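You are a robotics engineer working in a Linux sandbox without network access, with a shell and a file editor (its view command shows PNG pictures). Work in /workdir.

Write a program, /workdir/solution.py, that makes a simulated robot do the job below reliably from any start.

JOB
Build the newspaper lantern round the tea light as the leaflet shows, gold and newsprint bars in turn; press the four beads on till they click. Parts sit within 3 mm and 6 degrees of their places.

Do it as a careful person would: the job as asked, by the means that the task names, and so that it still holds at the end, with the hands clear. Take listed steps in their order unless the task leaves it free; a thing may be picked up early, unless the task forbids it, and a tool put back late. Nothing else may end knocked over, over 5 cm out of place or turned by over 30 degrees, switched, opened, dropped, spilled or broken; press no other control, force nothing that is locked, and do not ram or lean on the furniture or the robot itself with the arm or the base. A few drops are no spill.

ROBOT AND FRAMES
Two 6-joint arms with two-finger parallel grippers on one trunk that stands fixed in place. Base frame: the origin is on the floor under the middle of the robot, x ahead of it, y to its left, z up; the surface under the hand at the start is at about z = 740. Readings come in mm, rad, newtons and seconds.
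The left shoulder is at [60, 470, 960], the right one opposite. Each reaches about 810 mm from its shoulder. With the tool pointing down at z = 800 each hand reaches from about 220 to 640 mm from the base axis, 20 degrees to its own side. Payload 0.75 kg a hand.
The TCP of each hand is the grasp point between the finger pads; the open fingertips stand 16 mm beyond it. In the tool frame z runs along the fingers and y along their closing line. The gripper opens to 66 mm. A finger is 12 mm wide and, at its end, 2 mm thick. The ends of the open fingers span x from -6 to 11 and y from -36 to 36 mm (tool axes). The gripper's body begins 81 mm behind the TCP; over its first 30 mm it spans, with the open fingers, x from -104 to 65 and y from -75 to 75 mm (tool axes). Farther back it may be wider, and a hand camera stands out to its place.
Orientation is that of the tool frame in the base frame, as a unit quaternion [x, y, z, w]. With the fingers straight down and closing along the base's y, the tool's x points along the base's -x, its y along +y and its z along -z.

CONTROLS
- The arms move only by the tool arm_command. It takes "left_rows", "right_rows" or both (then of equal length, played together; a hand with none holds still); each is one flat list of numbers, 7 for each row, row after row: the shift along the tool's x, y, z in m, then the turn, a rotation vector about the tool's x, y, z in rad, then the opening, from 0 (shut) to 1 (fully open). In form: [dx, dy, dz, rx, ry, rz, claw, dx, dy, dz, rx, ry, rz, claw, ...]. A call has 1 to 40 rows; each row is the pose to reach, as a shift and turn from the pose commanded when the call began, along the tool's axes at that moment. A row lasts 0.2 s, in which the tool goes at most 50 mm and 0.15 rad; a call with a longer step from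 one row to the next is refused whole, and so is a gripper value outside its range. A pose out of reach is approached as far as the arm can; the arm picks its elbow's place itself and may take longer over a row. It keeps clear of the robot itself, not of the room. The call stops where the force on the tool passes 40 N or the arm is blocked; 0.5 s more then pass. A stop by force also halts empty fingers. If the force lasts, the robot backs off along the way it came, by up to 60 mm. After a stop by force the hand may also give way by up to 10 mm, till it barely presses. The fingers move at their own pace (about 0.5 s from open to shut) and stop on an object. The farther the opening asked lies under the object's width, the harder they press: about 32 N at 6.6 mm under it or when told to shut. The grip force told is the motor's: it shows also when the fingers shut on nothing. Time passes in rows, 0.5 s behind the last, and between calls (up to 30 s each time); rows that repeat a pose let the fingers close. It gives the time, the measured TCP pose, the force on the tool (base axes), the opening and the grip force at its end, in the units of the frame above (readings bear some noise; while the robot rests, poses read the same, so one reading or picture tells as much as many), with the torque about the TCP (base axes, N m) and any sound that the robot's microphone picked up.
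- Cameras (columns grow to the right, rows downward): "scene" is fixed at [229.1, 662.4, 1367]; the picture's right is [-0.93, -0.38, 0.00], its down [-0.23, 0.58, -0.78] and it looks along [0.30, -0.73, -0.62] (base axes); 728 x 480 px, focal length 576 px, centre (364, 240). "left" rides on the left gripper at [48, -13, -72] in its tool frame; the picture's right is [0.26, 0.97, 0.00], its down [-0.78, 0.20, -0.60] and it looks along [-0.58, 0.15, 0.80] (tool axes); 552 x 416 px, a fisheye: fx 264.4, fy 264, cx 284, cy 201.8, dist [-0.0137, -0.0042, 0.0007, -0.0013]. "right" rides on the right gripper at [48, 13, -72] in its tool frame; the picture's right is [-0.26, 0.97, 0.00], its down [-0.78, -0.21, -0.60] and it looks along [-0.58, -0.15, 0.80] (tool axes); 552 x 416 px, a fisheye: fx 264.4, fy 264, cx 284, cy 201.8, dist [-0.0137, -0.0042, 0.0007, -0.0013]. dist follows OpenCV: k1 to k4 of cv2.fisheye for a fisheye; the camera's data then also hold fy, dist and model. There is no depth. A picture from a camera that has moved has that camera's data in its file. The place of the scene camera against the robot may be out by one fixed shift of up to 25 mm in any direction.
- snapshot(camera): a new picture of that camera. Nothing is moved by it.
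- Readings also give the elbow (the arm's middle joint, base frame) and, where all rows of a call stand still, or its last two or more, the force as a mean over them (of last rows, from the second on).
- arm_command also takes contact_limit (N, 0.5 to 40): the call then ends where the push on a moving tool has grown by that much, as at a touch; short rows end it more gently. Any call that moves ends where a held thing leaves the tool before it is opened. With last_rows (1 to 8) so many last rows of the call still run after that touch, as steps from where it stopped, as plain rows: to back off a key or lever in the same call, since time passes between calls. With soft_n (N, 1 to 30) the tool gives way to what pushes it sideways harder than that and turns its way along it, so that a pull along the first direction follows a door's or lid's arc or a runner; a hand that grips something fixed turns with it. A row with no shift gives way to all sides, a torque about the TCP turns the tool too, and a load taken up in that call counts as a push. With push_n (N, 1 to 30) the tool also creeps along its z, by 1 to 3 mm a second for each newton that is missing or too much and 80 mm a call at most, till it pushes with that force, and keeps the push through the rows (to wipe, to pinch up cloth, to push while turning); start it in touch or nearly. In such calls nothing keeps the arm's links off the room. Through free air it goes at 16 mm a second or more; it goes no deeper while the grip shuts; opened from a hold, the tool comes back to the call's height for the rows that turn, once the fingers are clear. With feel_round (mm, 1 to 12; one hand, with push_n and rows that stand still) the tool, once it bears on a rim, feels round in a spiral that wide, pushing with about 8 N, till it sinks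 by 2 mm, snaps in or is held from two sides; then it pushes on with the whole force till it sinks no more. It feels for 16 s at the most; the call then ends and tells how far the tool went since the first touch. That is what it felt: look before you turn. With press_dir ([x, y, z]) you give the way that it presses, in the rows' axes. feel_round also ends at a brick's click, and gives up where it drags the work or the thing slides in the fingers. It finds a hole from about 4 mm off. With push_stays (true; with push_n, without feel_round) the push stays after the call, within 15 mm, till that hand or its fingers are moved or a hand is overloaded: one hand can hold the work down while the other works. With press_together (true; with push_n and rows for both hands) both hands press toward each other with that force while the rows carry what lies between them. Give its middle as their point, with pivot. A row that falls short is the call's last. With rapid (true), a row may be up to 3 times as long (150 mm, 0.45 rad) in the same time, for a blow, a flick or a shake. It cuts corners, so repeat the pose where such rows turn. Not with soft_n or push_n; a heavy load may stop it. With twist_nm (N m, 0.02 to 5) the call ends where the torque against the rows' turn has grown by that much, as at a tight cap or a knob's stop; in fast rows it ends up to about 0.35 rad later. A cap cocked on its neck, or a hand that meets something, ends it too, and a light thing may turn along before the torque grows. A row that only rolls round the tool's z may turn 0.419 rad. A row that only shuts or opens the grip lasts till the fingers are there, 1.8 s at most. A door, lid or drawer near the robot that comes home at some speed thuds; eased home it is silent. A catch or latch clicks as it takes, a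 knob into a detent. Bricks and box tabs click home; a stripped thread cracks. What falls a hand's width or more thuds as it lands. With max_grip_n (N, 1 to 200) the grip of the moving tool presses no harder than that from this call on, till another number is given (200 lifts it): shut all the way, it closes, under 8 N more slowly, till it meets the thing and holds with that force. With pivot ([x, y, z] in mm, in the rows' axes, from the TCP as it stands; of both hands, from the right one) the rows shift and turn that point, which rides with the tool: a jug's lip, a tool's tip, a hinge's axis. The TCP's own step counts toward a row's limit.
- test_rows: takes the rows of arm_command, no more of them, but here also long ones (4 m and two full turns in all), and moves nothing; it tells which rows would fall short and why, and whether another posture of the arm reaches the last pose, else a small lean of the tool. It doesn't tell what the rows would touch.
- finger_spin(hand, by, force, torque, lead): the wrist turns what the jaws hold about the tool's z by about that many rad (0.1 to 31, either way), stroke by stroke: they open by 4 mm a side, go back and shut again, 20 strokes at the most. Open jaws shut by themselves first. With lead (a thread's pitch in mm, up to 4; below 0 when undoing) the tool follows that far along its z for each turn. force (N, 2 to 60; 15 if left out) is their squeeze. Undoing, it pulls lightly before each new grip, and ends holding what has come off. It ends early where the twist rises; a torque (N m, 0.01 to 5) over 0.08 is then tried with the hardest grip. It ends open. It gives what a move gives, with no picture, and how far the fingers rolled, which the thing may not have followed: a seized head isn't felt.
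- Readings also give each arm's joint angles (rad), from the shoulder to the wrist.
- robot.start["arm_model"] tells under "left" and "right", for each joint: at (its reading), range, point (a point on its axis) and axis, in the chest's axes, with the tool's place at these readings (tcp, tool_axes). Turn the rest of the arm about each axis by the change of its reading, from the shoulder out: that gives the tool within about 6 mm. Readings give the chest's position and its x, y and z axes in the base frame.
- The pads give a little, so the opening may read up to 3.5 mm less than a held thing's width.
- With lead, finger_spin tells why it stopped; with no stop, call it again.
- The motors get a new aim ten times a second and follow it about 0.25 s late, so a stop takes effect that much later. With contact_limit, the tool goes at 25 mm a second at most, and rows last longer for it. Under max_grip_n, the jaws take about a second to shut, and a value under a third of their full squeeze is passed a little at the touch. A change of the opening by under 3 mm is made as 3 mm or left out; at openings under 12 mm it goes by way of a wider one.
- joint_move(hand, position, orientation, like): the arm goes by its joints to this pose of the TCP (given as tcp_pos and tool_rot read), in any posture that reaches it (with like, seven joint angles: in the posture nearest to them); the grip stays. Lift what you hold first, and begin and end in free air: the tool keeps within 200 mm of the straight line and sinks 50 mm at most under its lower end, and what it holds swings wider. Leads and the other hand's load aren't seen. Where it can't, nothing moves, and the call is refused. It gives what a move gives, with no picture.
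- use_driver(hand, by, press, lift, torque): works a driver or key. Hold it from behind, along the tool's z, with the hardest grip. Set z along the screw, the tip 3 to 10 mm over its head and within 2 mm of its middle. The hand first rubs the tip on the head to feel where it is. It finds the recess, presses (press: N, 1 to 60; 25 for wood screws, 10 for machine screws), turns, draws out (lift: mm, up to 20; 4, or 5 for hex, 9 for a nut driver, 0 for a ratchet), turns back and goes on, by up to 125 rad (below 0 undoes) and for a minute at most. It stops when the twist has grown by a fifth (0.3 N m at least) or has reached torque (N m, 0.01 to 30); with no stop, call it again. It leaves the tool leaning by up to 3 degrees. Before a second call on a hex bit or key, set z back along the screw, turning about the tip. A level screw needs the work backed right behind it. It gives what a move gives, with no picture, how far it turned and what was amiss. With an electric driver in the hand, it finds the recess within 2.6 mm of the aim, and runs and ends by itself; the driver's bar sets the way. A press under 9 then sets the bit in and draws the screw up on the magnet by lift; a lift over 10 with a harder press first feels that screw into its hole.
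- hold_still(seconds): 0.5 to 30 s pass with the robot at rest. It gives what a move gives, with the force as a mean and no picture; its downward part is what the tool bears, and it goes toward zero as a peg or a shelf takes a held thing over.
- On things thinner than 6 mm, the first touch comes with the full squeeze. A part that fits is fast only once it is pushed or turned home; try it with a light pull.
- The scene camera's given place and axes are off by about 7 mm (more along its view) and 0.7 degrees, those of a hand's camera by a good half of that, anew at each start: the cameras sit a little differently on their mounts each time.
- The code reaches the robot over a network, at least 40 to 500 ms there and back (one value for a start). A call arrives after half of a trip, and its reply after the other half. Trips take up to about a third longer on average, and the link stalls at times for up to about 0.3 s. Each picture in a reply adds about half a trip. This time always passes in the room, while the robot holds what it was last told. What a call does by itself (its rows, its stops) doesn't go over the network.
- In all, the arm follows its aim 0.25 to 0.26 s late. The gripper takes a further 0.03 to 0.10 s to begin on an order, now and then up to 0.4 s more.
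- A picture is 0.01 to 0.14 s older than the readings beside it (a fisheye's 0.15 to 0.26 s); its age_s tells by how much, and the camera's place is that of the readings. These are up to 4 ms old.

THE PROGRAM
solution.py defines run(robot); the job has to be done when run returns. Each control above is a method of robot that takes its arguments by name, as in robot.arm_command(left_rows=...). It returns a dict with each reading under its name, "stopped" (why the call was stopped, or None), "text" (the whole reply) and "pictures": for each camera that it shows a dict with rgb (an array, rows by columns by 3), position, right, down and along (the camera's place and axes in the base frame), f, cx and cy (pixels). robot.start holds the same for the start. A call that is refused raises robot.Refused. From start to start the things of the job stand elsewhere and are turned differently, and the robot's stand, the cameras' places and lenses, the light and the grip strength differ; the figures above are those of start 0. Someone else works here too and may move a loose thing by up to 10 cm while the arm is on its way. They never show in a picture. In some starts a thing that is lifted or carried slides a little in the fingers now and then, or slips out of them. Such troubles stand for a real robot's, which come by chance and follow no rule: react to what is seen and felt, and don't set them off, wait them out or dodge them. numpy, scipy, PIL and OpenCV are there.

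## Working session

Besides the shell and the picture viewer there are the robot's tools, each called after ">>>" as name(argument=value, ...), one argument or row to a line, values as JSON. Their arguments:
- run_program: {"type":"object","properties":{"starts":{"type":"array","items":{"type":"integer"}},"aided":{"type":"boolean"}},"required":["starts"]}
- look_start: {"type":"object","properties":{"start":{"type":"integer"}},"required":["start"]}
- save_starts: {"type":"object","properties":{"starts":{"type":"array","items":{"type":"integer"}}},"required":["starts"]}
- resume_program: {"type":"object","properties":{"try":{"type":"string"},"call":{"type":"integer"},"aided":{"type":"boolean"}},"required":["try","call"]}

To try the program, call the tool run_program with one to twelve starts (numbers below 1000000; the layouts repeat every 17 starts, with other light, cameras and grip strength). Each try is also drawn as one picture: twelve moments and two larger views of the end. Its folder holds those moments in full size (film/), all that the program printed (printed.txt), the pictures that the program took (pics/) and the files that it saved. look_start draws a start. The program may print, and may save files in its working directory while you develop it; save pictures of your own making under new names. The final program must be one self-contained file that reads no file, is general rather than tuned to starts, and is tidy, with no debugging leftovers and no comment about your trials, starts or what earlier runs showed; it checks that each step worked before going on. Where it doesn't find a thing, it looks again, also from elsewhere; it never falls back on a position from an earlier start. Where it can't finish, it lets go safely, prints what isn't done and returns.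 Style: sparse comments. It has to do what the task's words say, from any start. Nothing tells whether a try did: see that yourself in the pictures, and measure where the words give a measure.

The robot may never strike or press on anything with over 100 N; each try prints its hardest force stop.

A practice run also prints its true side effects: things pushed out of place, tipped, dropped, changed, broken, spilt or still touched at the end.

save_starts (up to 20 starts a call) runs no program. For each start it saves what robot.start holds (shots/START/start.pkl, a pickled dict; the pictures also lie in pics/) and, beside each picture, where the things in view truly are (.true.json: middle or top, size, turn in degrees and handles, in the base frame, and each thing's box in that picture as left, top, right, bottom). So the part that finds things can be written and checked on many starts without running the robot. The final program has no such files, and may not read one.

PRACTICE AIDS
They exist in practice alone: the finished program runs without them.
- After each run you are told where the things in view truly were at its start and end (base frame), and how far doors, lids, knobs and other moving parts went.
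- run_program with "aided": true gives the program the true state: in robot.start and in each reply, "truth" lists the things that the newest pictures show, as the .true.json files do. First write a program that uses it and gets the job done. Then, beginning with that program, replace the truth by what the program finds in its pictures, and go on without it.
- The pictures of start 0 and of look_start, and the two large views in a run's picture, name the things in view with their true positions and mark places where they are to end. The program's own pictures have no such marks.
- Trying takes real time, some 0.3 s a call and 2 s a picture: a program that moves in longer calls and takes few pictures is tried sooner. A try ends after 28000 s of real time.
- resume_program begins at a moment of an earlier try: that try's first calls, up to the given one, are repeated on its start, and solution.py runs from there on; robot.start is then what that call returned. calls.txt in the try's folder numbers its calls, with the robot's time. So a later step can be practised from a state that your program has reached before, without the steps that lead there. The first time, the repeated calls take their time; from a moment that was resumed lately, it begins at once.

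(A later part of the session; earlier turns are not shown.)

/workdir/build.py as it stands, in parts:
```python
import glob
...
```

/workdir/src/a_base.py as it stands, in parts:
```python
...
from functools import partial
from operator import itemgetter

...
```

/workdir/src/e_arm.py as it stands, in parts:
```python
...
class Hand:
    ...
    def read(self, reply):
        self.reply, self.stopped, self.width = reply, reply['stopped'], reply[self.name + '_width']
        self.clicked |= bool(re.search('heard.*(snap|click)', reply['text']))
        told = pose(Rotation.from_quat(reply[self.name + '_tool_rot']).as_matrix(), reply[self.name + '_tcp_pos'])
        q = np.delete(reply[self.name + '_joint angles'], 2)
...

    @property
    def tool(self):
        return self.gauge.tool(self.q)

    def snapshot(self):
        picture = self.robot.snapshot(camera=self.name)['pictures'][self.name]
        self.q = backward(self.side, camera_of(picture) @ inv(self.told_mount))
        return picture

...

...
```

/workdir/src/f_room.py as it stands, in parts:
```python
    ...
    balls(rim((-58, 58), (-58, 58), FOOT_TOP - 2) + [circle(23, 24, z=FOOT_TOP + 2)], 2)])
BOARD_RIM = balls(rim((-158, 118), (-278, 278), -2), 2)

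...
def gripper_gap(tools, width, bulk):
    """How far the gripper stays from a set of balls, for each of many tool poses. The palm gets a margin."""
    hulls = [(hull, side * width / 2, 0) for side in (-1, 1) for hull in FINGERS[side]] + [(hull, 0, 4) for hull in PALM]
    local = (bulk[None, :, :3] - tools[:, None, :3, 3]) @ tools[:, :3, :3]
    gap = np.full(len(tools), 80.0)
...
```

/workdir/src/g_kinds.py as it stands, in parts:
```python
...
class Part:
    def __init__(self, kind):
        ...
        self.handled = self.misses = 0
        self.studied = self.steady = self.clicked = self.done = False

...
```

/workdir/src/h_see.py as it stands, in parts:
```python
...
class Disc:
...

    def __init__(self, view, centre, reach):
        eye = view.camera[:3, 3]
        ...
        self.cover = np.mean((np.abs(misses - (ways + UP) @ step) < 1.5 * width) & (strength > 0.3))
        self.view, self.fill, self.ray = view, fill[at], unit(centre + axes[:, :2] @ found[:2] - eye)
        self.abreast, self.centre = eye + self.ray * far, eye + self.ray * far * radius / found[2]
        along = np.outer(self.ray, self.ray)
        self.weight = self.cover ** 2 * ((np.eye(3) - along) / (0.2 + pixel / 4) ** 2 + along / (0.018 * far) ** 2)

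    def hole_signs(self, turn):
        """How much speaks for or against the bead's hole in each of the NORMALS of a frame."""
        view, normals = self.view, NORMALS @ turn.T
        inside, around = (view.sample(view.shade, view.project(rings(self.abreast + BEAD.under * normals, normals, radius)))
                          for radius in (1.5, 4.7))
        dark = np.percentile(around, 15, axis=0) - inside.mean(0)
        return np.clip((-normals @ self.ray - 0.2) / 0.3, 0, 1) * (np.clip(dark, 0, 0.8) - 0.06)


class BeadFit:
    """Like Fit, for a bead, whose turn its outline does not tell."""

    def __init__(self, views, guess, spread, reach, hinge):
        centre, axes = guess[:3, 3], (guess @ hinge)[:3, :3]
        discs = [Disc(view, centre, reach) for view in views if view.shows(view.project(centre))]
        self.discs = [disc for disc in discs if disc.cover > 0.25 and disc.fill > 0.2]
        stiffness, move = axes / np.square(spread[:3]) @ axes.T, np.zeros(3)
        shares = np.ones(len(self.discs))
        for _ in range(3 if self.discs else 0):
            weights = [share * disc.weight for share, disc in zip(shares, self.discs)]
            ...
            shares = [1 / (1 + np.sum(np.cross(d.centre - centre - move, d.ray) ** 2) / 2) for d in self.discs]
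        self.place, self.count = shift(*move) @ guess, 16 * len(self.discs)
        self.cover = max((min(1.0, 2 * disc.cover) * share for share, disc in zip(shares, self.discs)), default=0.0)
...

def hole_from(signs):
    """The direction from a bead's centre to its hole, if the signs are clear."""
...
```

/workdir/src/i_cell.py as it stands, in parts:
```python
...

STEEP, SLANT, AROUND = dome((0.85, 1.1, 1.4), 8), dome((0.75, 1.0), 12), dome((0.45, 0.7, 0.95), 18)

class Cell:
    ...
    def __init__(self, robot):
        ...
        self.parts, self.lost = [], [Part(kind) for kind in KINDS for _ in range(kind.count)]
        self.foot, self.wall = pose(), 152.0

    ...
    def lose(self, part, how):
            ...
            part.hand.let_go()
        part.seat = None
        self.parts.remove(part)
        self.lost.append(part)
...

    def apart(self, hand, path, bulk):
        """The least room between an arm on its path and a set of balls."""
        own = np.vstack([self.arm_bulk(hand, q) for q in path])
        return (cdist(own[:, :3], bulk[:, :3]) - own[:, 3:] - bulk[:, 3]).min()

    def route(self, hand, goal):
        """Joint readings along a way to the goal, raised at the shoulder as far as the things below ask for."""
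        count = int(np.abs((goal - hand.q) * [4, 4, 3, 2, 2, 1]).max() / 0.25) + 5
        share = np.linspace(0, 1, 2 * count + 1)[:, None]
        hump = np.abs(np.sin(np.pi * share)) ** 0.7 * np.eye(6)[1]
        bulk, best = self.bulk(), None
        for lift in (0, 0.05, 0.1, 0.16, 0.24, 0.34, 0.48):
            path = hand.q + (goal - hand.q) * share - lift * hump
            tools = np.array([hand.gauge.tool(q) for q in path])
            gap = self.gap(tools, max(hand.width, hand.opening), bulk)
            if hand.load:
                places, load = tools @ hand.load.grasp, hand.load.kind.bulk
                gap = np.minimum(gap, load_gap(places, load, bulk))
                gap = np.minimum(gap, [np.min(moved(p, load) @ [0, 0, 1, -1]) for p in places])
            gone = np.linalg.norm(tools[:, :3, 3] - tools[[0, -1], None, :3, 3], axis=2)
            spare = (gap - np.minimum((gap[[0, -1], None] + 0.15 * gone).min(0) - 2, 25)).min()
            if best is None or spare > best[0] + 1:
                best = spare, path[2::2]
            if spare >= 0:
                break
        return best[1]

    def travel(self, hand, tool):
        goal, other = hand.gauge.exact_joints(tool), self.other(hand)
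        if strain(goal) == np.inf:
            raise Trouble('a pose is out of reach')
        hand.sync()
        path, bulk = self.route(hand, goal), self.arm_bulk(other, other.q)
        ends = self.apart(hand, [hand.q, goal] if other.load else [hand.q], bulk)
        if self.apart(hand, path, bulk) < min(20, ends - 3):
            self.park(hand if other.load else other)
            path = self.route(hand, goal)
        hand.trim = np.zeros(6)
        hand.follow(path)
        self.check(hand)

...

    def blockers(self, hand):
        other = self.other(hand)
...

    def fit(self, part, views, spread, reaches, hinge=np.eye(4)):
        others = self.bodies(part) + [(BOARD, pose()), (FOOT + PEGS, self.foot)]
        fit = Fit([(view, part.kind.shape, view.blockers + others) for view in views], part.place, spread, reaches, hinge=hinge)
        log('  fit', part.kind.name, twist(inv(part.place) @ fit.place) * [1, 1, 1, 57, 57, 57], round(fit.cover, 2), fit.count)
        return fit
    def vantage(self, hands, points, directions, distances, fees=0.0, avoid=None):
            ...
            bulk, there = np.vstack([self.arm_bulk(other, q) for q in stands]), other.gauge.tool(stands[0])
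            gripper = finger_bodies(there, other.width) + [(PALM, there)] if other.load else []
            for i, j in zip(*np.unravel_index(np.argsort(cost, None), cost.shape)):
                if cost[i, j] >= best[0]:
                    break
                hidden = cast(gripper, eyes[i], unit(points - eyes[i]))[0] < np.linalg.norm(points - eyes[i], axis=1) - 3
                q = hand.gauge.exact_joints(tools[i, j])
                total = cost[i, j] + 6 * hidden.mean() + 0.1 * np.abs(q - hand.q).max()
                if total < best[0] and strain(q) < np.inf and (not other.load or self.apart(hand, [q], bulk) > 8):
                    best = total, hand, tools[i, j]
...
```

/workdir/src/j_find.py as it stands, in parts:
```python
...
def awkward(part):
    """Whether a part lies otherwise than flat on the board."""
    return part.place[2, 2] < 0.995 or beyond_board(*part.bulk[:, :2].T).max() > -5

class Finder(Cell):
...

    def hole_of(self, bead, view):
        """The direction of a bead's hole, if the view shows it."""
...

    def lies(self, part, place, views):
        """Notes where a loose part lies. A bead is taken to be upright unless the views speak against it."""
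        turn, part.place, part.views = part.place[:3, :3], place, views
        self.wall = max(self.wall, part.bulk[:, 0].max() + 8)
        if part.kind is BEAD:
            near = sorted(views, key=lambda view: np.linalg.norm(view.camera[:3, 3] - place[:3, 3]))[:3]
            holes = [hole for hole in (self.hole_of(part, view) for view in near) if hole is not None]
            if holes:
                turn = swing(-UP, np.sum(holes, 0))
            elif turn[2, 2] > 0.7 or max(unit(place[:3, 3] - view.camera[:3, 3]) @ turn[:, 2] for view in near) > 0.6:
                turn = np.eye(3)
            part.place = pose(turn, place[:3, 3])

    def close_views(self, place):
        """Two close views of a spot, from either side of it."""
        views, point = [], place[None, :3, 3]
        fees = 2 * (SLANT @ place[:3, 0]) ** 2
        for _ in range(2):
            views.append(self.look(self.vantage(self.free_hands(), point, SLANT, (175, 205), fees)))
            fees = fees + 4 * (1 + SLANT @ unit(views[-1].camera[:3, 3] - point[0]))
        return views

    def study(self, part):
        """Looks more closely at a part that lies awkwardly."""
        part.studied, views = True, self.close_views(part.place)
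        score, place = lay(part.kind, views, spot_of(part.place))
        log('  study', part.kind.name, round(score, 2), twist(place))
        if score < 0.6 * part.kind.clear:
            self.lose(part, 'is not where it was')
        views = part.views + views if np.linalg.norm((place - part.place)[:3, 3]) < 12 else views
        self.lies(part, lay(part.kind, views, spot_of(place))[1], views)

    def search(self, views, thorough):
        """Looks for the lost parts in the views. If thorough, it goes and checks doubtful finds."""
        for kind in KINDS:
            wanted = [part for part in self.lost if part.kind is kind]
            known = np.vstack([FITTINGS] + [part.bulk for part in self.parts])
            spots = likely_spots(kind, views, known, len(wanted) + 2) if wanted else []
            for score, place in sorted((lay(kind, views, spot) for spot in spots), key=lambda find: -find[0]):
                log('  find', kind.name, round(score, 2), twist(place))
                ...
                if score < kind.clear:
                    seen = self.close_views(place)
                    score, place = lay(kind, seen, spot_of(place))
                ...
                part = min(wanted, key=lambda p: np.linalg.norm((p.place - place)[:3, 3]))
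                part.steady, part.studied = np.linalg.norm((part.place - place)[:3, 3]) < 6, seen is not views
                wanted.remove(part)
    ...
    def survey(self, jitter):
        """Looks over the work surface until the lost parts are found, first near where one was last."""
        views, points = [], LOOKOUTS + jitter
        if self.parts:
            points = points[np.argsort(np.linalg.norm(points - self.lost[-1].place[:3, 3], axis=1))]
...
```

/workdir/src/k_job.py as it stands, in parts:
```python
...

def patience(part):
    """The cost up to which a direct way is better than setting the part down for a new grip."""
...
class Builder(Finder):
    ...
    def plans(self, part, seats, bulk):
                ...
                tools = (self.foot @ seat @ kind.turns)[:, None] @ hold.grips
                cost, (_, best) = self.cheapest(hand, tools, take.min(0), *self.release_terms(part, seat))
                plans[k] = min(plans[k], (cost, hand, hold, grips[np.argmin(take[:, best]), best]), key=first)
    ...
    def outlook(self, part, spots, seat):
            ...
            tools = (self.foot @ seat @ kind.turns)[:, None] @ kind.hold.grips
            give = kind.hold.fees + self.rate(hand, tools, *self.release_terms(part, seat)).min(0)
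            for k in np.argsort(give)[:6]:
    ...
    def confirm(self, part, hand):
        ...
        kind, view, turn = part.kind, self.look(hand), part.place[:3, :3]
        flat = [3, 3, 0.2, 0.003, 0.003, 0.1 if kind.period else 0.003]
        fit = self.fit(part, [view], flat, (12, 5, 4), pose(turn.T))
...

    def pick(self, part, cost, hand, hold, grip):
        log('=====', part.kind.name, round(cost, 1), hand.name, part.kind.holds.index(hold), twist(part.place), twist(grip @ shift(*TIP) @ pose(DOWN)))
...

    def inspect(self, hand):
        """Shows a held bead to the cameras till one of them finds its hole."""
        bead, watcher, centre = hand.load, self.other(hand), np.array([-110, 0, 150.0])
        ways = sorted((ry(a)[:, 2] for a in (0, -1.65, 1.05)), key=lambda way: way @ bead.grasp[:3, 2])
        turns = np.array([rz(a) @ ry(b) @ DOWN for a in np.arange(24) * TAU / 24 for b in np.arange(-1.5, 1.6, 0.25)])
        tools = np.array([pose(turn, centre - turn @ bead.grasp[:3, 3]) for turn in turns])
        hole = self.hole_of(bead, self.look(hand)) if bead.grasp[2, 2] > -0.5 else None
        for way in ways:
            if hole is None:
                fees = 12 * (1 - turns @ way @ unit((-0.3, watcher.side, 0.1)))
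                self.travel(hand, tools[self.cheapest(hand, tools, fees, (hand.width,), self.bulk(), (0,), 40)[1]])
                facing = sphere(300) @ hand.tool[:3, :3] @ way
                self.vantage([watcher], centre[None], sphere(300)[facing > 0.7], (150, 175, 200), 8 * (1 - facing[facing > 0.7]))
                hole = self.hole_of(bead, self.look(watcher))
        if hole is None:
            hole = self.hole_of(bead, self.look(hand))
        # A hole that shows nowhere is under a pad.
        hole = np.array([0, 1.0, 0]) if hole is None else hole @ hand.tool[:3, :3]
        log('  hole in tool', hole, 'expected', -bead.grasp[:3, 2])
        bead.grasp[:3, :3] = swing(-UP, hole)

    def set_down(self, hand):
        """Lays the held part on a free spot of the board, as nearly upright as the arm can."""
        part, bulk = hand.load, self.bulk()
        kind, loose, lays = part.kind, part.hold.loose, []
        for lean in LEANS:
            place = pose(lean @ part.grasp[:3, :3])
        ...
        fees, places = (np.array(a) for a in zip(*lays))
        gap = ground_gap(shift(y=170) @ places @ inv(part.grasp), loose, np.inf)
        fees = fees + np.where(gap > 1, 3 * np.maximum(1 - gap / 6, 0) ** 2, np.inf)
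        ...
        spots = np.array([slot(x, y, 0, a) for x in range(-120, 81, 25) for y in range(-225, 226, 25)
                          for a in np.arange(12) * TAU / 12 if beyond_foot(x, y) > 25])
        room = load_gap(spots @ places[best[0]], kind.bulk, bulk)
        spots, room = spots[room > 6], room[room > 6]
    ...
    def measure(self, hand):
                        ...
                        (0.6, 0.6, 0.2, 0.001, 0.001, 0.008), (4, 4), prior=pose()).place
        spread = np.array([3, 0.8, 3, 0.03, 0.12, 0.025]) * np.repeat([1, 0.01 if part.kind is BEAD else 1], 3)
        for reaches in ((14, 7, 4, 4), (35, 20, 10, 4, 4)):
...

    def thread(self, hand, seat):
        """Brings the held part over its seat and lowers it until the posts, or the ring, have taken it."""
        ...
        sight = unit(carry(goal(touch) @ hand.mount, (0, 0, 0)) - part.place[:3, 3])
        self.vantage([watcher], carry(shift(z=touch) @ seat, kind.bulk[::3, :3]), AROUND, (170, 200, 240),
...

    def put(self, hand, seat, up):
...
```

View /workdir/v/a.png

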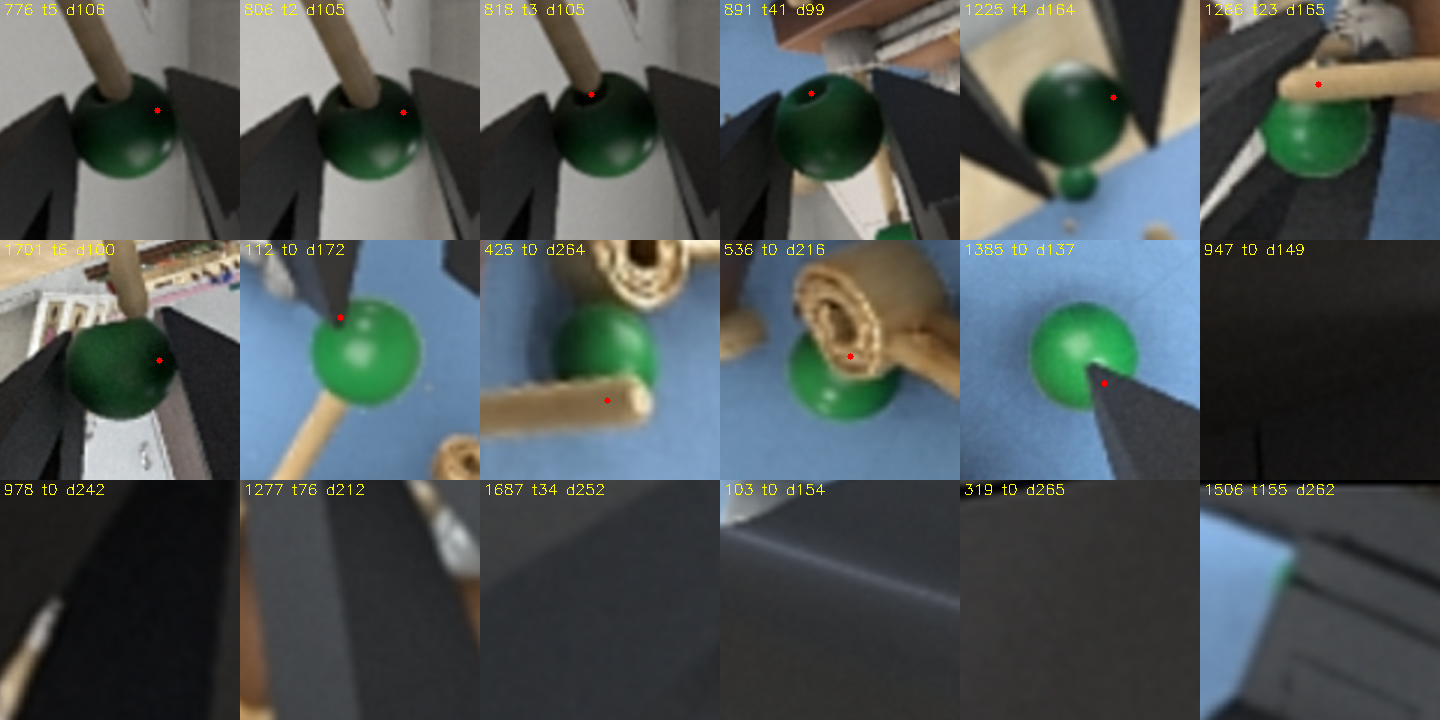

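```bash
cd /workdir && cat > ed.py <<'EOF'
def sub(f,a,b,n=1):
    s=open('/workdir/src/'+f).read(); assert s.count(a)>=1,(f,a); assert n!=1 or s.count(a)==1,(f,a,s.count(a)); open('/workdir/src/'+f,'w').write(s.replace(a,b))
def between(f,a,b,new):
    s=open('/workdir/src/'+f).read(); assert s.count(a)==1,(f,a,s.count(a)); i=s.index(a); j=s.index(b,i+1) if b else len(s); open('/workdir/src/'+f,'w').write(s[:i]+new+s[j:])
EOF
python - <<'EOF'
from ed import *
sub('h_see.py',"def __init__(self, view, centre, reach):","def __init__(self, view, others, centre, reach):")
sub('h_see.py',"self.view, self.fill, self.ray = view, fill[at], unit(centre + axes[:, :2] @ found[:2] - eye)",
 "self.view, self.others, self.fill, self.ray = view, others, fill[at], unit(centre + axes[:, :2] @ found[:2] - eye)")
between('h_see.py',"    def hole_signs(self, turn):","        stiffness, move =",'''    def hole_signs(self, turn):
        """How much speaks for or against the bead's hole in each of the NORMALS of a frame."""
        view, normals, eye = self.view, NORMALS @ turn.T, self.view.camera[:3, 3]
        inside, edge, around = (rings(self.abreast + BEAD.under * normals, normals, radius) for radius in (1.5, 3, 4.7))
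        inside, around = (view.sample(view.shade, view.project(points)) for points in (inside, around))
        dark = np.percentile(around, 15, axis=0) - inside.mean(0)
        rays = (edge[::2] - eye).reshape(-1, 3)
        free = np.all((cast(self.others, eye, unit(rays))[0] > np.linalg.norm(rays, axis=1) - 3).reshape(-1, len(normals)), 0)
        return free * np.clip((-normals @ self.ray - 0.2) / 0.3, 0, 1) * (np.clip(dark, 0, 0.8) - 0.06)


class BeadFit:
    """Like Fit, for a bead, whose outline tells nothing of its turn."""

    def __init__(self, sights, guess, spread, reaches, hinge):
        centre, axes = guess[:3, 3], (guess @ hinge)[:3, :3]
        discs = [Disc(view, others, centre, min(reaches[0], 14)) for view, _, others in sights if view.shows(view.project(centre))]
        self.discs = [disc for disc in discs if disc.cover > 0.25 and disc.fill > 0.2]
''')
between('h_see.py',"def hole_from(signs):",None,'''def hole_from(signs, least=0.08):
    """The direction from a bead's centre to its hole, if the signs are clear."""
    log('  hole', round(signs.max(), 2), NORMALS[np.argmax(signs)])
    return unit(np.maximum(signs - 0.7 * signs.max(), 0) @ NORMALS) if signs.max() > least else None
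''')

# room
sub('f_room.py',"""    hulls = [(hull, side * width / 2, 0) for side in (-1, 1) for hull in FINGERS[side]] + [(hull, 0, 4) for hull in PALM]
""","""    hulls = [(hull, side * width / 2, margin) for side in (-1, 1) for hull, margin in zip(FINGERS[side], (0, 2))]
    hulls += [(hull, 0, 8) for hull in PALM]
""")
sub('f_room.py',"The palm gets a margin.","Its far parts get a margin.")
sub('f_room.py',"BOARD_RIM =","TOWER = [box((-52, 52), (-52, 52), (0, POST_TOP), BROWN)]\nBOARD_RIM =")

# cell
between('i_cell.py',"    def apart(self, hand, path, bulk):","    def blockers(self, hand):",'''    def apart(self, hand, path, bulk):
        """The room between an arm and a set of balls, at each point of its path."""
        own = np.array([self.arm_bulk(hand, q) for q in path])
        return (np.linalg.norm(own[:, :, None, :3] - bulk[:, :3], axis=-1) - own[..., 3:] - bulk[:, 3]).min((1, 2))

    def route(self, hand, goal):
        """Joint readings along a way to the goal, raised and swung out as far as need be.

        With it comes the room to spare from the things below and from the other arm.
        """
        count = int(np.abs((goal - hand.q) * [4, 4, 3, 2, 2, 1]).max() / 0.25) + 5
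        share = np.linspace(0, 1, 2 * count + 1)[:, None]
        other, bulk, ways = self.other(hand), self.bulk(), []
        for out, lift in product((0, 0.15, 0.3, 0.5), (0, 0.05, 0.1, 0.16, 0.24, 0.34, 0.48)):
            path = hand.q + (goal - hand.q) * share - np.abs(np.sin(np.pi * share)) ** 0.7 * [out, lift, 0, 0, 0, 0]
            tools = np.array([hand.gauge.tool(q) for q in path])
            gap = self.gap(tools, max(hand.width, hand.opening), bulk)
            if hand.load:
                places, load = tools @ hand.load.grasp, hand.load.kind.bulk
                gap = np.minimum(gap, load_gap(places, load, bulk))
                gap = np.minimum(gap, [np.min(moved(p, load) @ [0, 0, 1, -1]) for p in places])
            gaps = np.array([gap, self.apart(hand, path, self.arm_bulk(other, other.q))])
            gone = np.linalg.norm(tools[:, :3, 3] - tools[[0, -1], None, :3, 3], axis=2)
            spare = (gaps - np.minimum((gaps[:, [0, -1], None] + 0.15 * gone).min(1) - 2, 25)).min(1)
            ways.append((min(*spare, 0) - 6 * (out + lift), path[2::2], spare))
            if spare.min() >= 0 or (spare[0] > -4 and spare[1] >= 0 and lift > 0.4):
                break
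        return max(ways, key=first)[1:]

    def travel(self, hand, tool):
        goal, other = hand.gauge.exact_joints(tool), self.other(hand)
        if strain(goal) == np.inf:
            raise Trouble('a pose is out of reach')
        hand.sync()
        if not other.load and self.apart(hand, [goal], self.arm_bulk(other, other.q))[0] < 20:
            self.park(other)
        path, spare = self.route(hand, goal)
        if spare[1] < -5:
            self.park(hand if other.load else other)
            path, spare = self.route(hand, goal)
        if spare.min() < -2:
            log('  tight route', spare)
        if spare.min() < -22:
            raise Trouble('there is no free way')
        hand.trim = np.zeros(6)
        hand.follow(path)
        self.check(hand)

    def park(self, hand):
        home = backward(hand.side, pose(DOWN, (330, hand.side * 400, 1000)))
        if np.abs(hand.q - home).max() > 0.1:
            hand.sync()
            hand.follow(self.route(hand, home)[0])
            self.check(hand)

''')
sub('i_cell.py',"""        fit = Fit([(view, part.kind.shape, view.blockers + others) for view in views], part.place, spread, reaches, hinge=hinge)
""","""        sights = [(view, part.kind.shape, view.blockers + others) for view in views]
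        fit = (BeadFit if part.kind is BEAD else Fit)(sights, part.place, spread, reaches, hinge=hinge)
""")
sub('i_cell.py',"""            gripper = finger_bodies(there, other.width) + [(PALM, there)] if other.load else []
""","""            screens = finger_bodies(there, other.width) + [(PALM, there)] if other.load else []
            screens += [(TOWER, pose())] * bool(beyond_foot(*target[:2]) > 0 and len(self.parts))
""")
sub('i_cell.py',"cast(gripper, eyes[i]","cast(screens, eyes[i]")
sub('i_cell.py',"self.apart(hand, [q], bulk) > 8","self.apart(hand, [q], bulk)[0] > 8")
sub('a_base.py',"from operator","from itertools import product\nfrom operator")

# find
sub('j_find.py','''    """Whether a part lies otherwise than flat on the board."""
    return part.place[2, 2] < 0.995 or''','''    """Whether a part may lie otherwise than flat on the board."""
    return part.kind is BEAD or part.place[2, 2] < 0.995 or''')
between('j_find.py',"    def hole_of(self, bead, view):","    def search(self, views, thorough):",'''    def lies(self, part, place, views):
        """Notes where a loose part lies, and of a bead how clear it is which way its hole points."""
        part.place, part.views = place, views
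        self.wall = max(self.wall, part.bulk[:, 0].max() + 8)
        if part.kind is BEAD:
            near = sorted(views, key=lambda view: np.linalg.norm(view.camera[:3, 3] - place[:3, 3]))[:5]
            fit = self.fit(part, near, (4, 4, 1), (10,))
            hole = hole_from(signs := fit.hole_signs())
            part.place = pose(None if hole is None else swing(-UP, hole), fit.place[:3, 3])
            part.plain = signs.max() > 0.25

    def close_views(self, place, count=2):
        """Close views of a spot, one after the other, from all round it."""
        point = place[None, :3, 3]
        directions, distances = (SLANT, (175, 205)) if count == 2 else (LOW, (150, 180))
        fees = 2 * (directions @ place[:3, 0]) ** 2 * (count == 2)
        for _ in range(count):
            view = self.look(self.vantage(self.free_hands(), point, directions, distances, fees))
            facing = unit(directions[:, :2]) @ unit(view.camera[:2, 3] - point[0, :2])
            fees = fees + 6 * ((1 + facing) / 2) ** (count - 1)
            yield view

    def study(self, part):
        """Looks more closely at a part that may lie awkwardly; at a bead till its hole shows, if it does."""
        part.studied, views, kind = True, [], part.kind
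        for view in self.close_views(part.place, 4 if kind is BEAD else 2):
            views.append(view)
            if len(views) == 2:
                score, place = lay(kind, views, spot_of(part.place))
                log('  study', kind.name, round(score, 2), twist(place))
                if score < 0.6 * kind.clear:
                    self.lose(part, 'is not where it was')
                views += part.views * bool(np.linalg.norm((place - part.place)[:3, 3]) < 12)
            if len(views) >= 2:
                self.lies(part, lay(kind, views, spot_of(place))[1], views)
                if part.plain:
                    return

''')
sub('j_find.py',"seen = self.close_views(place)","seen = list(self.close_views(place))")
sub('j_find.py',"part.steady, part.studied = np.linalg.norm((part.place - place)[:3, 3]) < 6, seen is not views",
 "part.steady = np.linalg.norm((part.place - place)[:3, 3]) < 6\n                part.studied = seen is not views and kind is not BEAD")
sub('j_find.py',"""        views, points = [], LOOKOUTS + jitter
""","""        views, points, self.stale = [], LOOKOUTS + jitter, False
""")
sub('i_cell.py',"STEEP, SLANT, AROUND = dome((0.85, 1.1, 1.4), 8), dome((0.75, 1.0), 12), dome((0.45, 0.7, 0.95), 18)",
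 "STEEP, SLANT, LOW, AROUND = dome((0.85, 1.1, 1.4), 8), dome((0.75, 1.0), 12), dome((0.65,), 16), dome((0.45, 0.7, 0.95), 18)")
sub('i_cell.py',"self.foot, self.wall = pose(), 152.0","self.foot, self.wall, self.stale = pose(), 152.0, True")
sub('i_cell.py',"        part.seat = None\n","        part.seat, self.stale = None, True\n")
sub('g_kinds.py',"self.studied = self.steady =","self.studied = self.plain = self.steady =")
EOF
python build.py; cat dev.py | head -60
```

```text
import pickle,glob,cv2,numpy as np
from mont import mont
np.set_printoptions(precision=2,suppress=True,linewidth=200)
def load(run):
    tr,out=pickle.load(open(f'runs/{run}/data.pkl','rb'))
    fs=[f for f in sorted(glob.glob(f'runs/{run}/pics/*.png')) if not f.split('/')[-1].startswith('000')]
    for o,f in zip(out,fs):
        assert o['h'] in f
        o['cam']['rgb']=cv2.imread(f)[...,::-1].copy(); o['file']=f
    return tr,out
from lib import *
def campose(c): return pose(np.c_[c['right'],c['down'],c['along']],c['position'])
def draw(view,bodies=None,fits=(),scale=2):
    im=cv2.resize(view.rgb[...,::-1].astype('u1'),None,fx=scale,fy=scale,interpolation=cv2.INTER_CUBIC)
    def dots(P,col):
        for (x,y),c in zip((view.project(P)+0.5)*scale-0.5,col):
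            if abs(x)<5000 and abs(y)<5000: cv2.circle(im,(int(round(x)),int(round(y))),1,c,-1)
    for solids,place in bodies or []:
        loc=carry(inv(place),view.camera[:3,3])
        for s in solids:
            p,_=s.outline(loc,1/70); dots(carry(place,p),[(255,0,255)]*len(p))
    for f in fits:
        if f.count: dots(f.edges[0].points,[(0,255,0) if g else (0,0,255) for g in f.good])
    return im
def calib(D,h):
    sights=[]
    for o in D:
        if o['tag']=='open' and o['h']==h:
            v=View(o['cam'],inv(o['M'])@campose(o['cam']))
            ends=[finger(s,[(z,xs,np.add(ys,o['w']/2)) for z,xs,ys in FINGER_END]) for s in (-1,1)]
            sights.append((v,ends,[]))
    f=Fit(sights,pose(),[3]*3+[.005]*3,reaches=(25,10,4,4))
    return inv(f.place)@sights[0][0].camera, sights[0][0].camera, f
def located(run):
    tr,D=load(run); F=np.array([t['centre'] for t in tr if t['name']=='lantern foot'][0]); S=shift(F[0],F[1],752)
    mount={h:calib(D,h) for h in ('left','right')}
    for o in D:
        m,nom,_=mount[o['h']]
        o['read']=campose(o['cam'])@inv(nom); tool=inv(S)@o['read']
        v=View(o['cam'],tool@m)
        f=Fit([(v,BOARD+FOOT,finger_bodies(tool,o['w'])+[(TABLE_TOP,pose())])],pose(),[20,20,20,.1,.1,.1],reaches=(40,20,8,4,4))
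        v.camera=inv(f.place)@v.camera; o['v']=v; o['fit']=f; o['tool']=inv(f.place)@tool; o['S']=S
    return tr,D,S
def rect(v,o,ex,ey,xs,ys):
    u,w=np.meshgrid(xs,ys); P=np.array(o,float)+u[...,None]*np.array(ex)+w[...,None]*np.array(ey)
    return cv2.remap(v.rgb,v.project(P).astype('f4'),None,cv2.INTER_CUBIC).clip(0,255).astype('u1')[...,::-1].copy()
def grid(im,xs,ys,d):
    for x in np.arange(np.ceil(xs.min()/d)*d,xs.max(),d):
        for y in np.arange(np.ceil(ys.min()/d)*d,ys.max(),d):
            cv2.circle(im,(int(np.argmin(abs(xs-x))),int(np.argmin(abs(ys-y)))),1,(0,0,255) if abs(x*y)>1e-6 else (255,0,0),-1)
    return im
```

```bash
cd /workdir && python - <<'EOF'
from ed import *
sub('h_see.py',"""        self.abreast, self.centre = eye + self.ray * far, eye + self.ray * far * radius / found[2]
""","""        self.expected, self.centre = centre, eye + self.ray * far * radius / found[2]
""")
sub('h_see.py',"""        inside, edge, around = (rings(self.abreast + BEAD.under * normals, normals, radius) for radius in (1.5, 3, 4.7))
        inside, around = (view.sample(view.shade, view.project(points)) for points in (inside, around))
""","""        mouths = eye + self.ray * np.linalg.norm(self.expected - eye) + BEAD.under * normals
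        inside, around = (view.sample(view.shade, view.project(rings(mouths, normals, radius))) for radius in (1.5, 4.7))
""")
sub('h_see.py',"rays = (edge[::2] - eye).reshape(-1, 3)","rays = (rings(self.expected + BEAD.under * normals, normals, 3)[::2] - eye).reshape(-1, 3)")
sub('h_see.py',"def __init__(self, sights, guess, spread, reaches, hinge):","def __init__(self, sights, guess, spread, reaches, prior, hinge):")
sub('h_see.py',"centre, axes = guess[:3, 3], (guess @ hinge)[:3, :3]","centre, axes = prior[:3, 3], (prior @ hinge)[:3, :3]")
sub('h_see.py',"discs = [Disc(view, others, centre, min(reaches[0], 14)) for view, _, others in sights if view.shows(view.project(centre))]",
  "discs = [Disc(view, others, guess[:3, 3], min(reaches[0], 14))\n                 for view, _, others in sights if view.shows(view.project(centre))]")
sub('h_see.py',"shift(*move) @ guess, 16","shift(*move) @ prior, 16")
sub('i_cell.py',"def fit(self, part, views, spread, reaches, hinge=np.eye(4)):","def fit(self, part, views, spread, reaches, hinge=np.eye(4), rise=0):")
sub('i_cell.py',"(sights, part.place, spread, reaches, hinge=hinge)","(sights, shift(z=rise) @ part.place, spread, reaches, part.place, hinge)")
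sub('e_arm.py',"""        self.clicked |= bool(re.search('heard.*(snap|click)', reply['text']))
""","""        self.listen(reply)
""")
sub('e_arm.py',"""    @property
    def tool(self):
        return self.gauge.tool(self.q)

    def snapshot(self):
        picture = self.robot.snapshot(camera=self.name)['pictures'][self.name]
""","""    def listen(self, reply):
        self.clicked |= bool(re.search('heard.*(snap|click)', reply['text']))

    @property
    def tool(self):
        return self.gauge.tool(self.q)

    def snapshot(self):
        self.listen(reply := self.robot.snapshot(camera=self.name))
        picture = reply['pictures'][self.name]
""")

F='k_job.py'
sub(F,'''def patience(part):''','''def steep(tools):
    """No cost for tool poses that are steep enough for work over the foot, and an infinite one for the others."""
    return np.where((tools[..., 2, 2] < -0.53) & (np.abs(tools[..., 2, 1]) < 0.36), 0, np.inf)


def lays(part):
    """Poses in which a held part can be let go on the board, each with a cost."""
    for lean in LEANS:
        place = pose(lean @ part.grasp[:3, :3])
        tilt = min(tilt_of(place), np.pi - tilt_of(place)) if part.kind.period else tilt_of(place)
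        if part.kind is BEAD:
            # Let go half tipped, it would roll away.
            yield 6 * tilt + 8 * (0.45 < tilt < 1.25) + 10 * lean[2, 1] ** 2, shift(z=min(6 + 4 * tilt, 7.6)) @ place
        else:
            for drop in (0, 3, 6):
                yield (6 * tilt + 20 * abs(place[2, 0]) * (part.kind in BARS) + 0.3 * drop,
                       shift(z=drop - np.min(moved(place, part.kind.bulk) @ [0, 0, 1, -1])) @ place)


def patience(part):''')
sub(F,"self.cheapest(hand, tools, take.min(0), *self","self.cheapest(hand, tools, take.min(0) + steep(tools), *self")
sub(F,"give = kind.hold.fees + self.rate(hand, tools, *self.release_terms(part, seat)).min(0)",
      "give = kind.hold.fees + (steep(tools) + self.rate(hand, tools, *self.release_terms(part, seat))).min(0)")
sub(F,"self.cheapest(hand, tools, 0.0, *self","self.cheapest(hand, tools, steep(tools), *self")
between(F,"        flat = [3, 3, 0.2,","    def pick(",'''        spread = (5, 5, 0.8) if kind is BEAD else (3, 3, 0.2, 0.003, 0.003, 0.1 if kind.period else 0.003)
        fit = self.fit(part, [view], spread, (12, 5, 4), pose(turn.T))
        if fit.cover > 0.55 and fit.count > 8:
            part.place = fit.place
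            return True
        if kind is BEAD:
            return False
        score, place = lay(kind, [view], spot_of(part.place), (roll_of(part.place),))
        log('  confirm', round(score, 2), twist(place))
        if score > kind.clear:
            part.place = place if kind.period else pose(turn, place[:3, 3])
        return score > kind.clear

''')
between(F,"    def inspect(self, hand):","        gap = ground_gap(shift(y=170)",'''    def inspect(self, hand):
        """Shows a held bead to the cameras till they have found its hole."""
        bead, watcher, centre = hand.load, self.other(hand), np.array([-105, 0, 130.0])
        turns = np.array([rz(a) @ ry(b) @ DOWN for a in np.arange(24) * TAU / 24 for b in np.arange(-1.5, 1.6, 0.25)])
        fit = self.fit(bead, [self.look(hand)], (2, 0.5, 2), (8,), inv(bead.grasp))
        bead.place, signs = fit.place, 0.6 * fit.hole_signs(hand.tool[:3, :3])
        tools = np.array([pose(turn, centre - turn @ bead.grasp[:3, 3]) for turn in turns])
        expected, between_pads = -bead.grasp[:3, 2], np.abs(NORMALS[:, 1]) < 0.7
        for way in sorted((ry(a)[:, 2] for a in (0, -0.8, -1.65, 0.9)), key=lambda way: -way @ expected):
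            if np.max(signs * between_pads) < 0.16:
                fees = 12 * (1 - turns @ way @ unit((-0.3, watcher.side, 0.1)))
                self.travel(hand, tools[self.cheapest(hand, tools, fees, (hand.width,), self.bulk(), (0,), 40)[1]])
                facing = sphere(300) @ hand.tool[:3, :3] @ way
                self.vantage([watcher], centre[None], sphere(300)[facing > 0.7], (140, 170, 200), 8 * (1 - facing[facing > 0.7]))
                signs += self.fit(bead, [self.look(watcher)], (4, 4, 4), (14,)).hole_signs(hand.tool[:3, :3])
        hole = hole_from(signs * between_pads)
        log('  hole in tool', hole, 'expected', expected)
        # A hole that shows nowhere is under a pad.
        bead.grasp[:3, :3] = swing(-UP, (0, 1, 0) if hole is None else hole)

    def set_down(self, hand):
        """Lays the held part on a free spot of the board, as nearly upright as the arm can."""
        part, bulk = hand.load, self.bulk()
        kind, loose = part.kind, part.hold.loose
        fees, places = (np.array(a) for a in zip(*lays(part)))
''')
sub(F,"if beyond_foot(x, y) > 25])","\n                          if beyond_foot(x, y) > 25 and beyond_board(x, y) < (-55 if kind is BEAD else 0)])")
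sub(F,"for a in np.arange(12) * TAU / 12 \n","for a in np.arange(12) * TAU / 12\n")
between(F,"        spread = np.array([3, 0.8, 3, 0.03","    def thread(",'''        fits, near, far = [], (14, 7, 4, 4), (35, 20, 10, 4, 4)
        for reaches, rise in ((near, 0), (near, 6), (near, -6), (far, 0)):
            fits.append(self.fit(part, views, (3, 0.8, 3, 0.03, 0.12, 0.025), reaches, inv(part.grasp) @ shift(*TIP), rise))
            if fits[-1].cover > 0.75:
                break
        fit = max(fits, key=lambda fit: fit.cover * fit.count)
        if fit.cover < 0.45:
            part.misses += 1
            raise Trouble(f'a {part.kind.name} is not as it should be in the fingers')
        part.place = fit.place
        log('  foot', twist(self.foot) * [1, 1, 1, 57, 57, 57], 'part', twist(part.place) * [1, 1, 1, 57, 57, 57])

''')
between(F,"        self.vantage([watcher], carry(shift(z=touch)","    def put(",'''        points = carry(shift(z=touch) @ seat, kind.bulk[::3, :3])
        # Outlines show best against the board.
        behind = points[:, None] - AROUND * points[:, None, 2:] / AROUND[:, 2:]
        fees = 3 * (AROUND @ sight) ** 2 + 3 * np.mean(beyond_board(*behind.T[:2]) > -10, 1) * (kind is not BEAD)
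        self.vantage([watcher], points, AROUND, (170, 200, 240), fees,
                     [hand.gauge.exact_joints(goal(r)) for r in (touch, 0, above + 15)])
        if above > touch + 20:
            hand.line(goal(touch + 14), 12)
            self.check(hand)
        self.measure(hand)
        # A bead that misses its post turns in the fingers, so it gets one short try.
        tries, hover, depth, near = (1, 3, 5.5, 0.9) if kind is BEAD else (3, 4, 10, 1.2)
        for _ in range(tries):
            for _ in range(4):
                hand.settle(goal(touch + hover), part.grasp[:3, 3], (0.6, 0.6, 1.5))
                self.check(hand)
                self.measure(hand)
                log('  offset', offset(part, self.foot @ seat))
                if offset(part, self.foot @ seat)[0] < near:
                    break
            hand.line(goal(max(touch - depth, -1)), 2.5)
            self.check(hand)
            self.measure(hand)
            aside, up = offset(part, self.foot @ seat)
            log('  entered', aside, up, touch)
            if aside < 2.5 and up < touch - 2.5:
                return up
            hand.line(shift(z=depth + 4) @ hand.tool, 5)
            self.check(hand)
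        part.misses += 1
        raise Trouble(f'a {kind.name} does not go into its place')

''')
sub(F,"views = self.close_views(seat) if closer","views = list(self.close_views(seat)) if closer")
sub(F,"""                    if self.lost and len(self.free_hands()) == 2:
""","""                    wanting = not any(part.kind is kind and not part.done for part in self.parts)
                    if self.lost and (self.stale or wanting) and len(self.free_hands()) == 2:
""")
EOF
python build.py; cat > t37.py <<'EOF'
# re-fit of logged measure / secure view pairs with the present bar model
from vw import *
import re
rows=[]
for run in ('024_start19','024_start18','024_start23','024_start25'):
    R=Run(run); L=open(f'runs/{run}/log.txt').read().split('\n')
    for i,l in enumerate(L):
        if l.startswith('  foot') or l.startswith('  placed'):
            n=int(L[i-1].split()[-1]) if 'call' in L[i-1] else None
            if not n or 'bar' not in L[i-2] or n-1 not in R.by: continue
            V=[R.view(n-1),R.view(n)]; b=V[-1].b; held=l.startswith('  foot')
            c=[x for x in b['parts'] if (x[2] if held else x[0] in L[i-2] and beyond_foot(*x[1][:2,3])<0)]
            k,p,h=c[-1] if held else min(c,key=lambda x:np.linalg.norm(x[1][:3,3]-np.array(re.findall(r'-?\d+\.?\d*',L[i-1])[:3],float))); k=BYNAME[k]
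            others=[(BYNAME[a].shape,q) for a,q,hh in b['parts'] if q is not p]+[(TABLE_TOP,pose()),(BOARD,pose()),(FOOT+PEGS,b['foot'])]
            S=[(v,k.shape,v.blockers+others) for v in V]
            if held: fs=[Fit(S,shift(z=dz)@p,np.array([3,0.8,3,0.03,0.12,0.025]),(14,7,4,4),p,inv(p)@b['tools'][h=='right']@shift(*TIP)) for dz in (0,6,-6)]
            else: fs=[Fit(S,p,(1.5,1.5,4,0.03,0.06,0.03),(10,4,4))]
            f=max(fs,key=lambda f:f.cover*f.count)
            T=min((t for t in truth(b['truth'],b['S']) if t[0] is k),key=lambda t:np.linalg.norm(t[1][:3,3]-p[:3,3]))
            print(run[-2:],n,k.name[:4],'held' if held else 'PLACED','old',L[i-2].split()[-2:],'new',[round(x.cover,2) for x in fs],f.count,'err',f.place[:3,3]-T[1][:3,3],'tilt %.0f/%d'%(np.degrees(min(tilt_of(f.place),np.pi-tilt_of(f.place))),T[2]))
EOF
python t37.py
```

```text
19 54 gold held old ['0.75', '100'] new [0.82, 0.82, 0.8] 104 err [ 0.15 -0.95  1.35] tilt 0/1
19 57 gold held old ['0.81', '97'] new [0.85, 0.85, 0.89] 108 err [-0.38 -1.    2.08] tilt 0/1
19 60 gold held old ['0.81', '108'] new [0.85, 0.85, 0.84] 115 err [-0.07 -0.91  2.75] tilt 1/1
19 65 gold PLACED old ['0.55', '45'] new [0.52] 65 err [-0.2  -2.16  1.24] tilt 1/0
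19 81 news held old ['0.57', '90'] new [0.81, 0.81, 0.81] 122 err [-1.01 -0.79  0.72] tilt 0/0
19 84 news held old ['0.56', '99'] new [0.79, 0.79, 0.79] 131 err [-0.96 -1.48  0.88] tilt 1/0
19 87 news held old ['0.76', '126'] new [0.86, 0.87, 0.85] 139 err [-0.25 -0.66  1.32] tilt 0/0
19 92 news PLACED old ['0.89', '127'] new [0.97] 150 err [-0.12 -0.81  1.12] tilt 1/0
18 46 news held old ['0.46', '56'] new [0.67, 0.66, 0.66] 79 err [-0.02  0.62 -0.09] tilt 1/0
18 52 news held old ['0.46', '56'] new [0.65, 0.65, 0.65] 74 err [-0.17 -0.04  0.96] tilt 2/2
18 55 news held old ['0.51', '62'] new [0.71, 0.71, 0.71] 84 err [ 0.28 -0.27  0.47] tilt 1/1
18 60 news held old ['0.47', '56'] new [0.72, 0.71, 0.72] 92 err [-0.11 -0.48  0.83] tilt 2/2
18 63 news held old ['0.47', '60'] new [0.7, 0.7, 0.7] 93 err [-0.49  0.18  0.86] tilt 2/2
18 68 news PLACED old ['0.95', '149'] new [0.91] 149 err [-0.35 -0.72  1.42] tilt 1/0
18 83 news held old ['0.61', '76'] new [0.68, 0.68, 0.69] 87 err [-0.89 -1.17  1.26] tilt 0/1
18 89 news held old ['0.67', '83'] new [0.78, 0.78, 0.78] 100 err [-0.25 -0.43  2.11] tilt 1/1
18 92 news held old ['0.58', '82'] new [0.72, 0.72, 0.72] 95 err [-1.23 -1.04  1.  ] tilt 1/1
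18 97 news PLACED old ['0.97', '104'] new [0.95] 112 err [-0.84 -1.31  1.53] tilt 1/0
23 66 news held old ['0.62', '60'] new [0.64, 0.65, 0.64] 72 err [0.53 0.53 0.47] tilt 2/2
23 69 news held old ['0.46', '51'] new [0.53, 0.52, 0.53] 63 err [0.37 0.81 0.31] tilt 1/1
23 72 news held old ['0.6', '92'] new [0.63, 0.63, 0.63] 93 err [-0.24  0.63  0.3 ] tilt 0/1
23 149 news held old ['0.49', '68'] new [0.66, 0.67, 0.68] 87 err [-0.4  -0.35 -1.72] tilt 1/1
23 154 news held old ['0.58', '92'] new [0.74, 0.74, 0.74] 98 err [-0.43 -0.14 -0.11] tilt 1/2
23 160 news held old ['0.59', '93'] new [0.74, 0.74, 0.74] 105 err [-0.04 -0.13  0.09] tilt 1/1
23 164 news held old ['0.58', '90'] new [0.73, 0.73, 0.73] 100 err [ 0.5  -0.09  0.23] tilt 1/1
23 167 news held old ['0.59', '94'] new [0.77, 0.77, 0.77] 104 err [ 0.54 -0.42  0.13] tilt 0/1
23 170 news held old ['0.48', '69'] new [0.66, 0.66, 0.66] 90 err [-0.22 -0.01  1.04] tilt 1/1
23 200 news PLACED old ['0.96', '13'] new [0.96] 13 err [ 0.57  0.71 -0.6 ] tilt 1/0
25 43 news held old ['0.53', '67'] new [0.54, 0.56, 0.55] 81 err [-0.88  0.03  0.66] tilt 2/1
25 49 news held old ['0.52', '79'] new [0.53, 0.52, 0.53] 81 err [0.03 1.04 1.21] tilt 1/1
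25 53 news held old ['0.55', '85'] new [0.54, 0.53, 0.55] 85 err [-0.6   0.88  1.4 ] tilt 1/1
25 59 news held old ['0.52', '74'] new [0.53, 0.51, 0.52] 77 err [0.66 1.76 2.65] tilt 0/2
25 62 news held old ['0.53', '82'] new [0.55, 0.55, 0.56] 89 err [-0.51  0.21  1.75] tilt 0/1
25 67 news PLACED old ['0.98', '144'] new [0.89] 137 err [-0.94 -0.11  2.39] tilt 1/0
25 102 news held old ['0.46', '55'] new [0.6, 0.6, 0.6] 73 err [-0.64  1.72 -3.45] tilt 3/1
25 108 news held old ['0.46', '56'] new [0.56, 0.56, 0.55] 68 err [-0.25  2.05 -3.86] tilt 1/3
25 115 news held old ['0.54', '59'] new [0.65, 0.64, 0.65] 73 err [-0.84  2.35 -5.11] tilt 1/4
25 121 news held old ['0.56', '71'] new [0.65, 0.65, 0.65] 71 err [-0.14  2.5  -5.15] tilt 0/4
25 124 news held old ['0.51', '56'] new [0.59, 0.54, 0.58] 67 err [-0.18  2.13 -5.17] tilt 0/4
25 131 news held old ['0.58', '73'] new [0.64, 0.63, 0.63] 71 err [-0.11  2.38 -4.88] tilt 0/4
25 134 news held old ['0.49', '55'] new [0.58, 0.58, 0.57] 78 err [-0.02  2.29 -2.85] tilt 3/3
25 141 news held old ['0.55', '65'] new [0.64, 0.64, 0.64] 73 err [ 0.2  2.5 -6.6] tilt 0/4
25 144 news held old ['0.56', '67'] new [0.62, 0.62, 0.62] 70 err [ 0.27  2.74 -5.89] tilt 0/4
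25 148 news held old ['0.55', '70'] new [0.62, 0.62, 0.62] 70 err [ 0.15  3.06 -5.38] tilt 0/4
25 154 news held old ['0.54', '64'] new [0.62, 0.62, 0.62] 72 err [-0.23  2.7  -5.9 ] tilt 0/3
25 157 news held old ['0.51', '57'] new [0.58, 0.57, 0.58] 75 err [ 0.    2.28 -3.34] tilt 3/3
25 162 news held old ['0.56', '59'] new [0.69, 0.69, 0.69] 66 err [ 0.09  2.91 -5.6 ] tilt 1/3
25 168 news held old ['0.83', '43'] new [0.79, 0.79, 0.79] 43 err [ 0.03  2.84 -6.93] tilt 1/3
25 198 news held old ['0.51', '56'] new [0.55, 0.53, 0.49] 61 err [-0.89  1.76 -2.44] tilt 3/0
25 201 news held old ['0.57', '66'] new [0.64, 0.64, 0.64] 73 err [-0.1   1.99 -3.85] tilt 1/3
25 207 news held old ['0.54', '62'] new [0.63, 0.63, 0.63] 71 err [ 0.12  2.2  -4.23] tilt 0/4
25 210 news held old ['0.56', '67'] new [0.65, 0.64, 0.64] 74 err [-0.76  2.37 -4.09] tilt 0/5
25 215 news held old ['0.54', '63'] new [0.65, 0.65, 0.65] 76 err [-0.18  2.19 -3.29] tilt 0/6
25 218 news held old ['0.49', '55'] new [0.6, 0.6, 0.6] 76 err [-0.4   2.08 -2.24] tilt 1/6
25 224 news held old ['0.54', '65'] new [0.66, 0.66, 0.66] 75 err [-0.48  1.8  -4.88] tilt 1/6
25 230 news held old ['0.58', '74'] new [0.61, 0.61, 0.61] 68 err [-0.79  1.89 -3.23] tilt 0/6
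25 233 news held old ['0.49', '56'] new [0.58, 0.59, 0.58] 76 err [-0.49  2.07 -1.88] tilt 1/6
25 240 news held old ['0.55', '64'] new [0.62, 0.62, 0.62] 71 err [-0.42  2.5  -3.27] tilt 0/6
25 243 news held old ['0.55', '65'] new [0.61, 0.6, 0.61] 68 err [-0.34  2.4  -3.91] tilt 1/6
25 246 news held old ['0.55', '66'] new [0.63, 0.63, 0.63] 73 err [-0.96  1.85 -3.44] tilt 1/7
25 249 news held old ['0.53', '60'] new [0.61, 0.61, 0.62] 73 err [-0.59  2.08 -4.24] tilt 1/7
25 252 news held old ['0.69', '52'] new [0.55, 0.55, 0.56] 49 err [-1.79  1.97 -5.05] tilt 2/7
25 284 news held old ['0.49', '52'] new [0.56, 0.57, 0.57] 62 err [ 0.08  1.59 -2.2 ] tilt 4/1
25 290 news held old ['0.54', '72'] new [0.56, 0.55, 0.56] 78 err [-0.23  1.81  0.23] tilt 2/3
25 296 news held old ['0.52', '74'] new [0.58, 0.59, 0.56] 83 err [-0.43  1.41 -0.48] tilt 1/4
25 300 news held old ['0.48', '66'] new [0.56, 0.57, 0.58] 73 err [ 0.26  2.06 -2.13] tilt 2/6
25 303 news held old ['0.48', '63'] new [0.54, 0.54, 0.61] 75 err [-0.15  1.94 -2.63] tilt 3/6
25 310 news held old ['0.56', '65'] new [0.63, 0.63, 0.63] 71 err [ 0.07  1.69 -3.48] tilt 2/5
25 313 news held old ['0.56', '79'] new [0.65, 0.66, 0.65] 80 err [ 0.22  2.25 -4.09] tilt 0/4
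25 316 news held old ['0.51', '73'] new [0.64, 0.64, 0.64] 76 err [ 0.63  2.44 -3.56] tilt 1/6
25 319 news held old ['0.47', '59'] new [0.58, 0.55, 0.58] 66 err [-0.3   2.51 -3.52] tilt 0/6
25 324 news PLACED old ['0.74', '118'] new [0.9] 161 err [-0.14  0.    0.7 ] tilt 2/0
25 331 news PLACED old ['0.8', '126'] new [0.9] 153 err [-0.19 -0.85  0.48] tilt 2/0
25 338 news PLACED old ['0.8', '98'] new [0.9] 147 err [-0.26 -0.24  0.52] tilt 2/0
```

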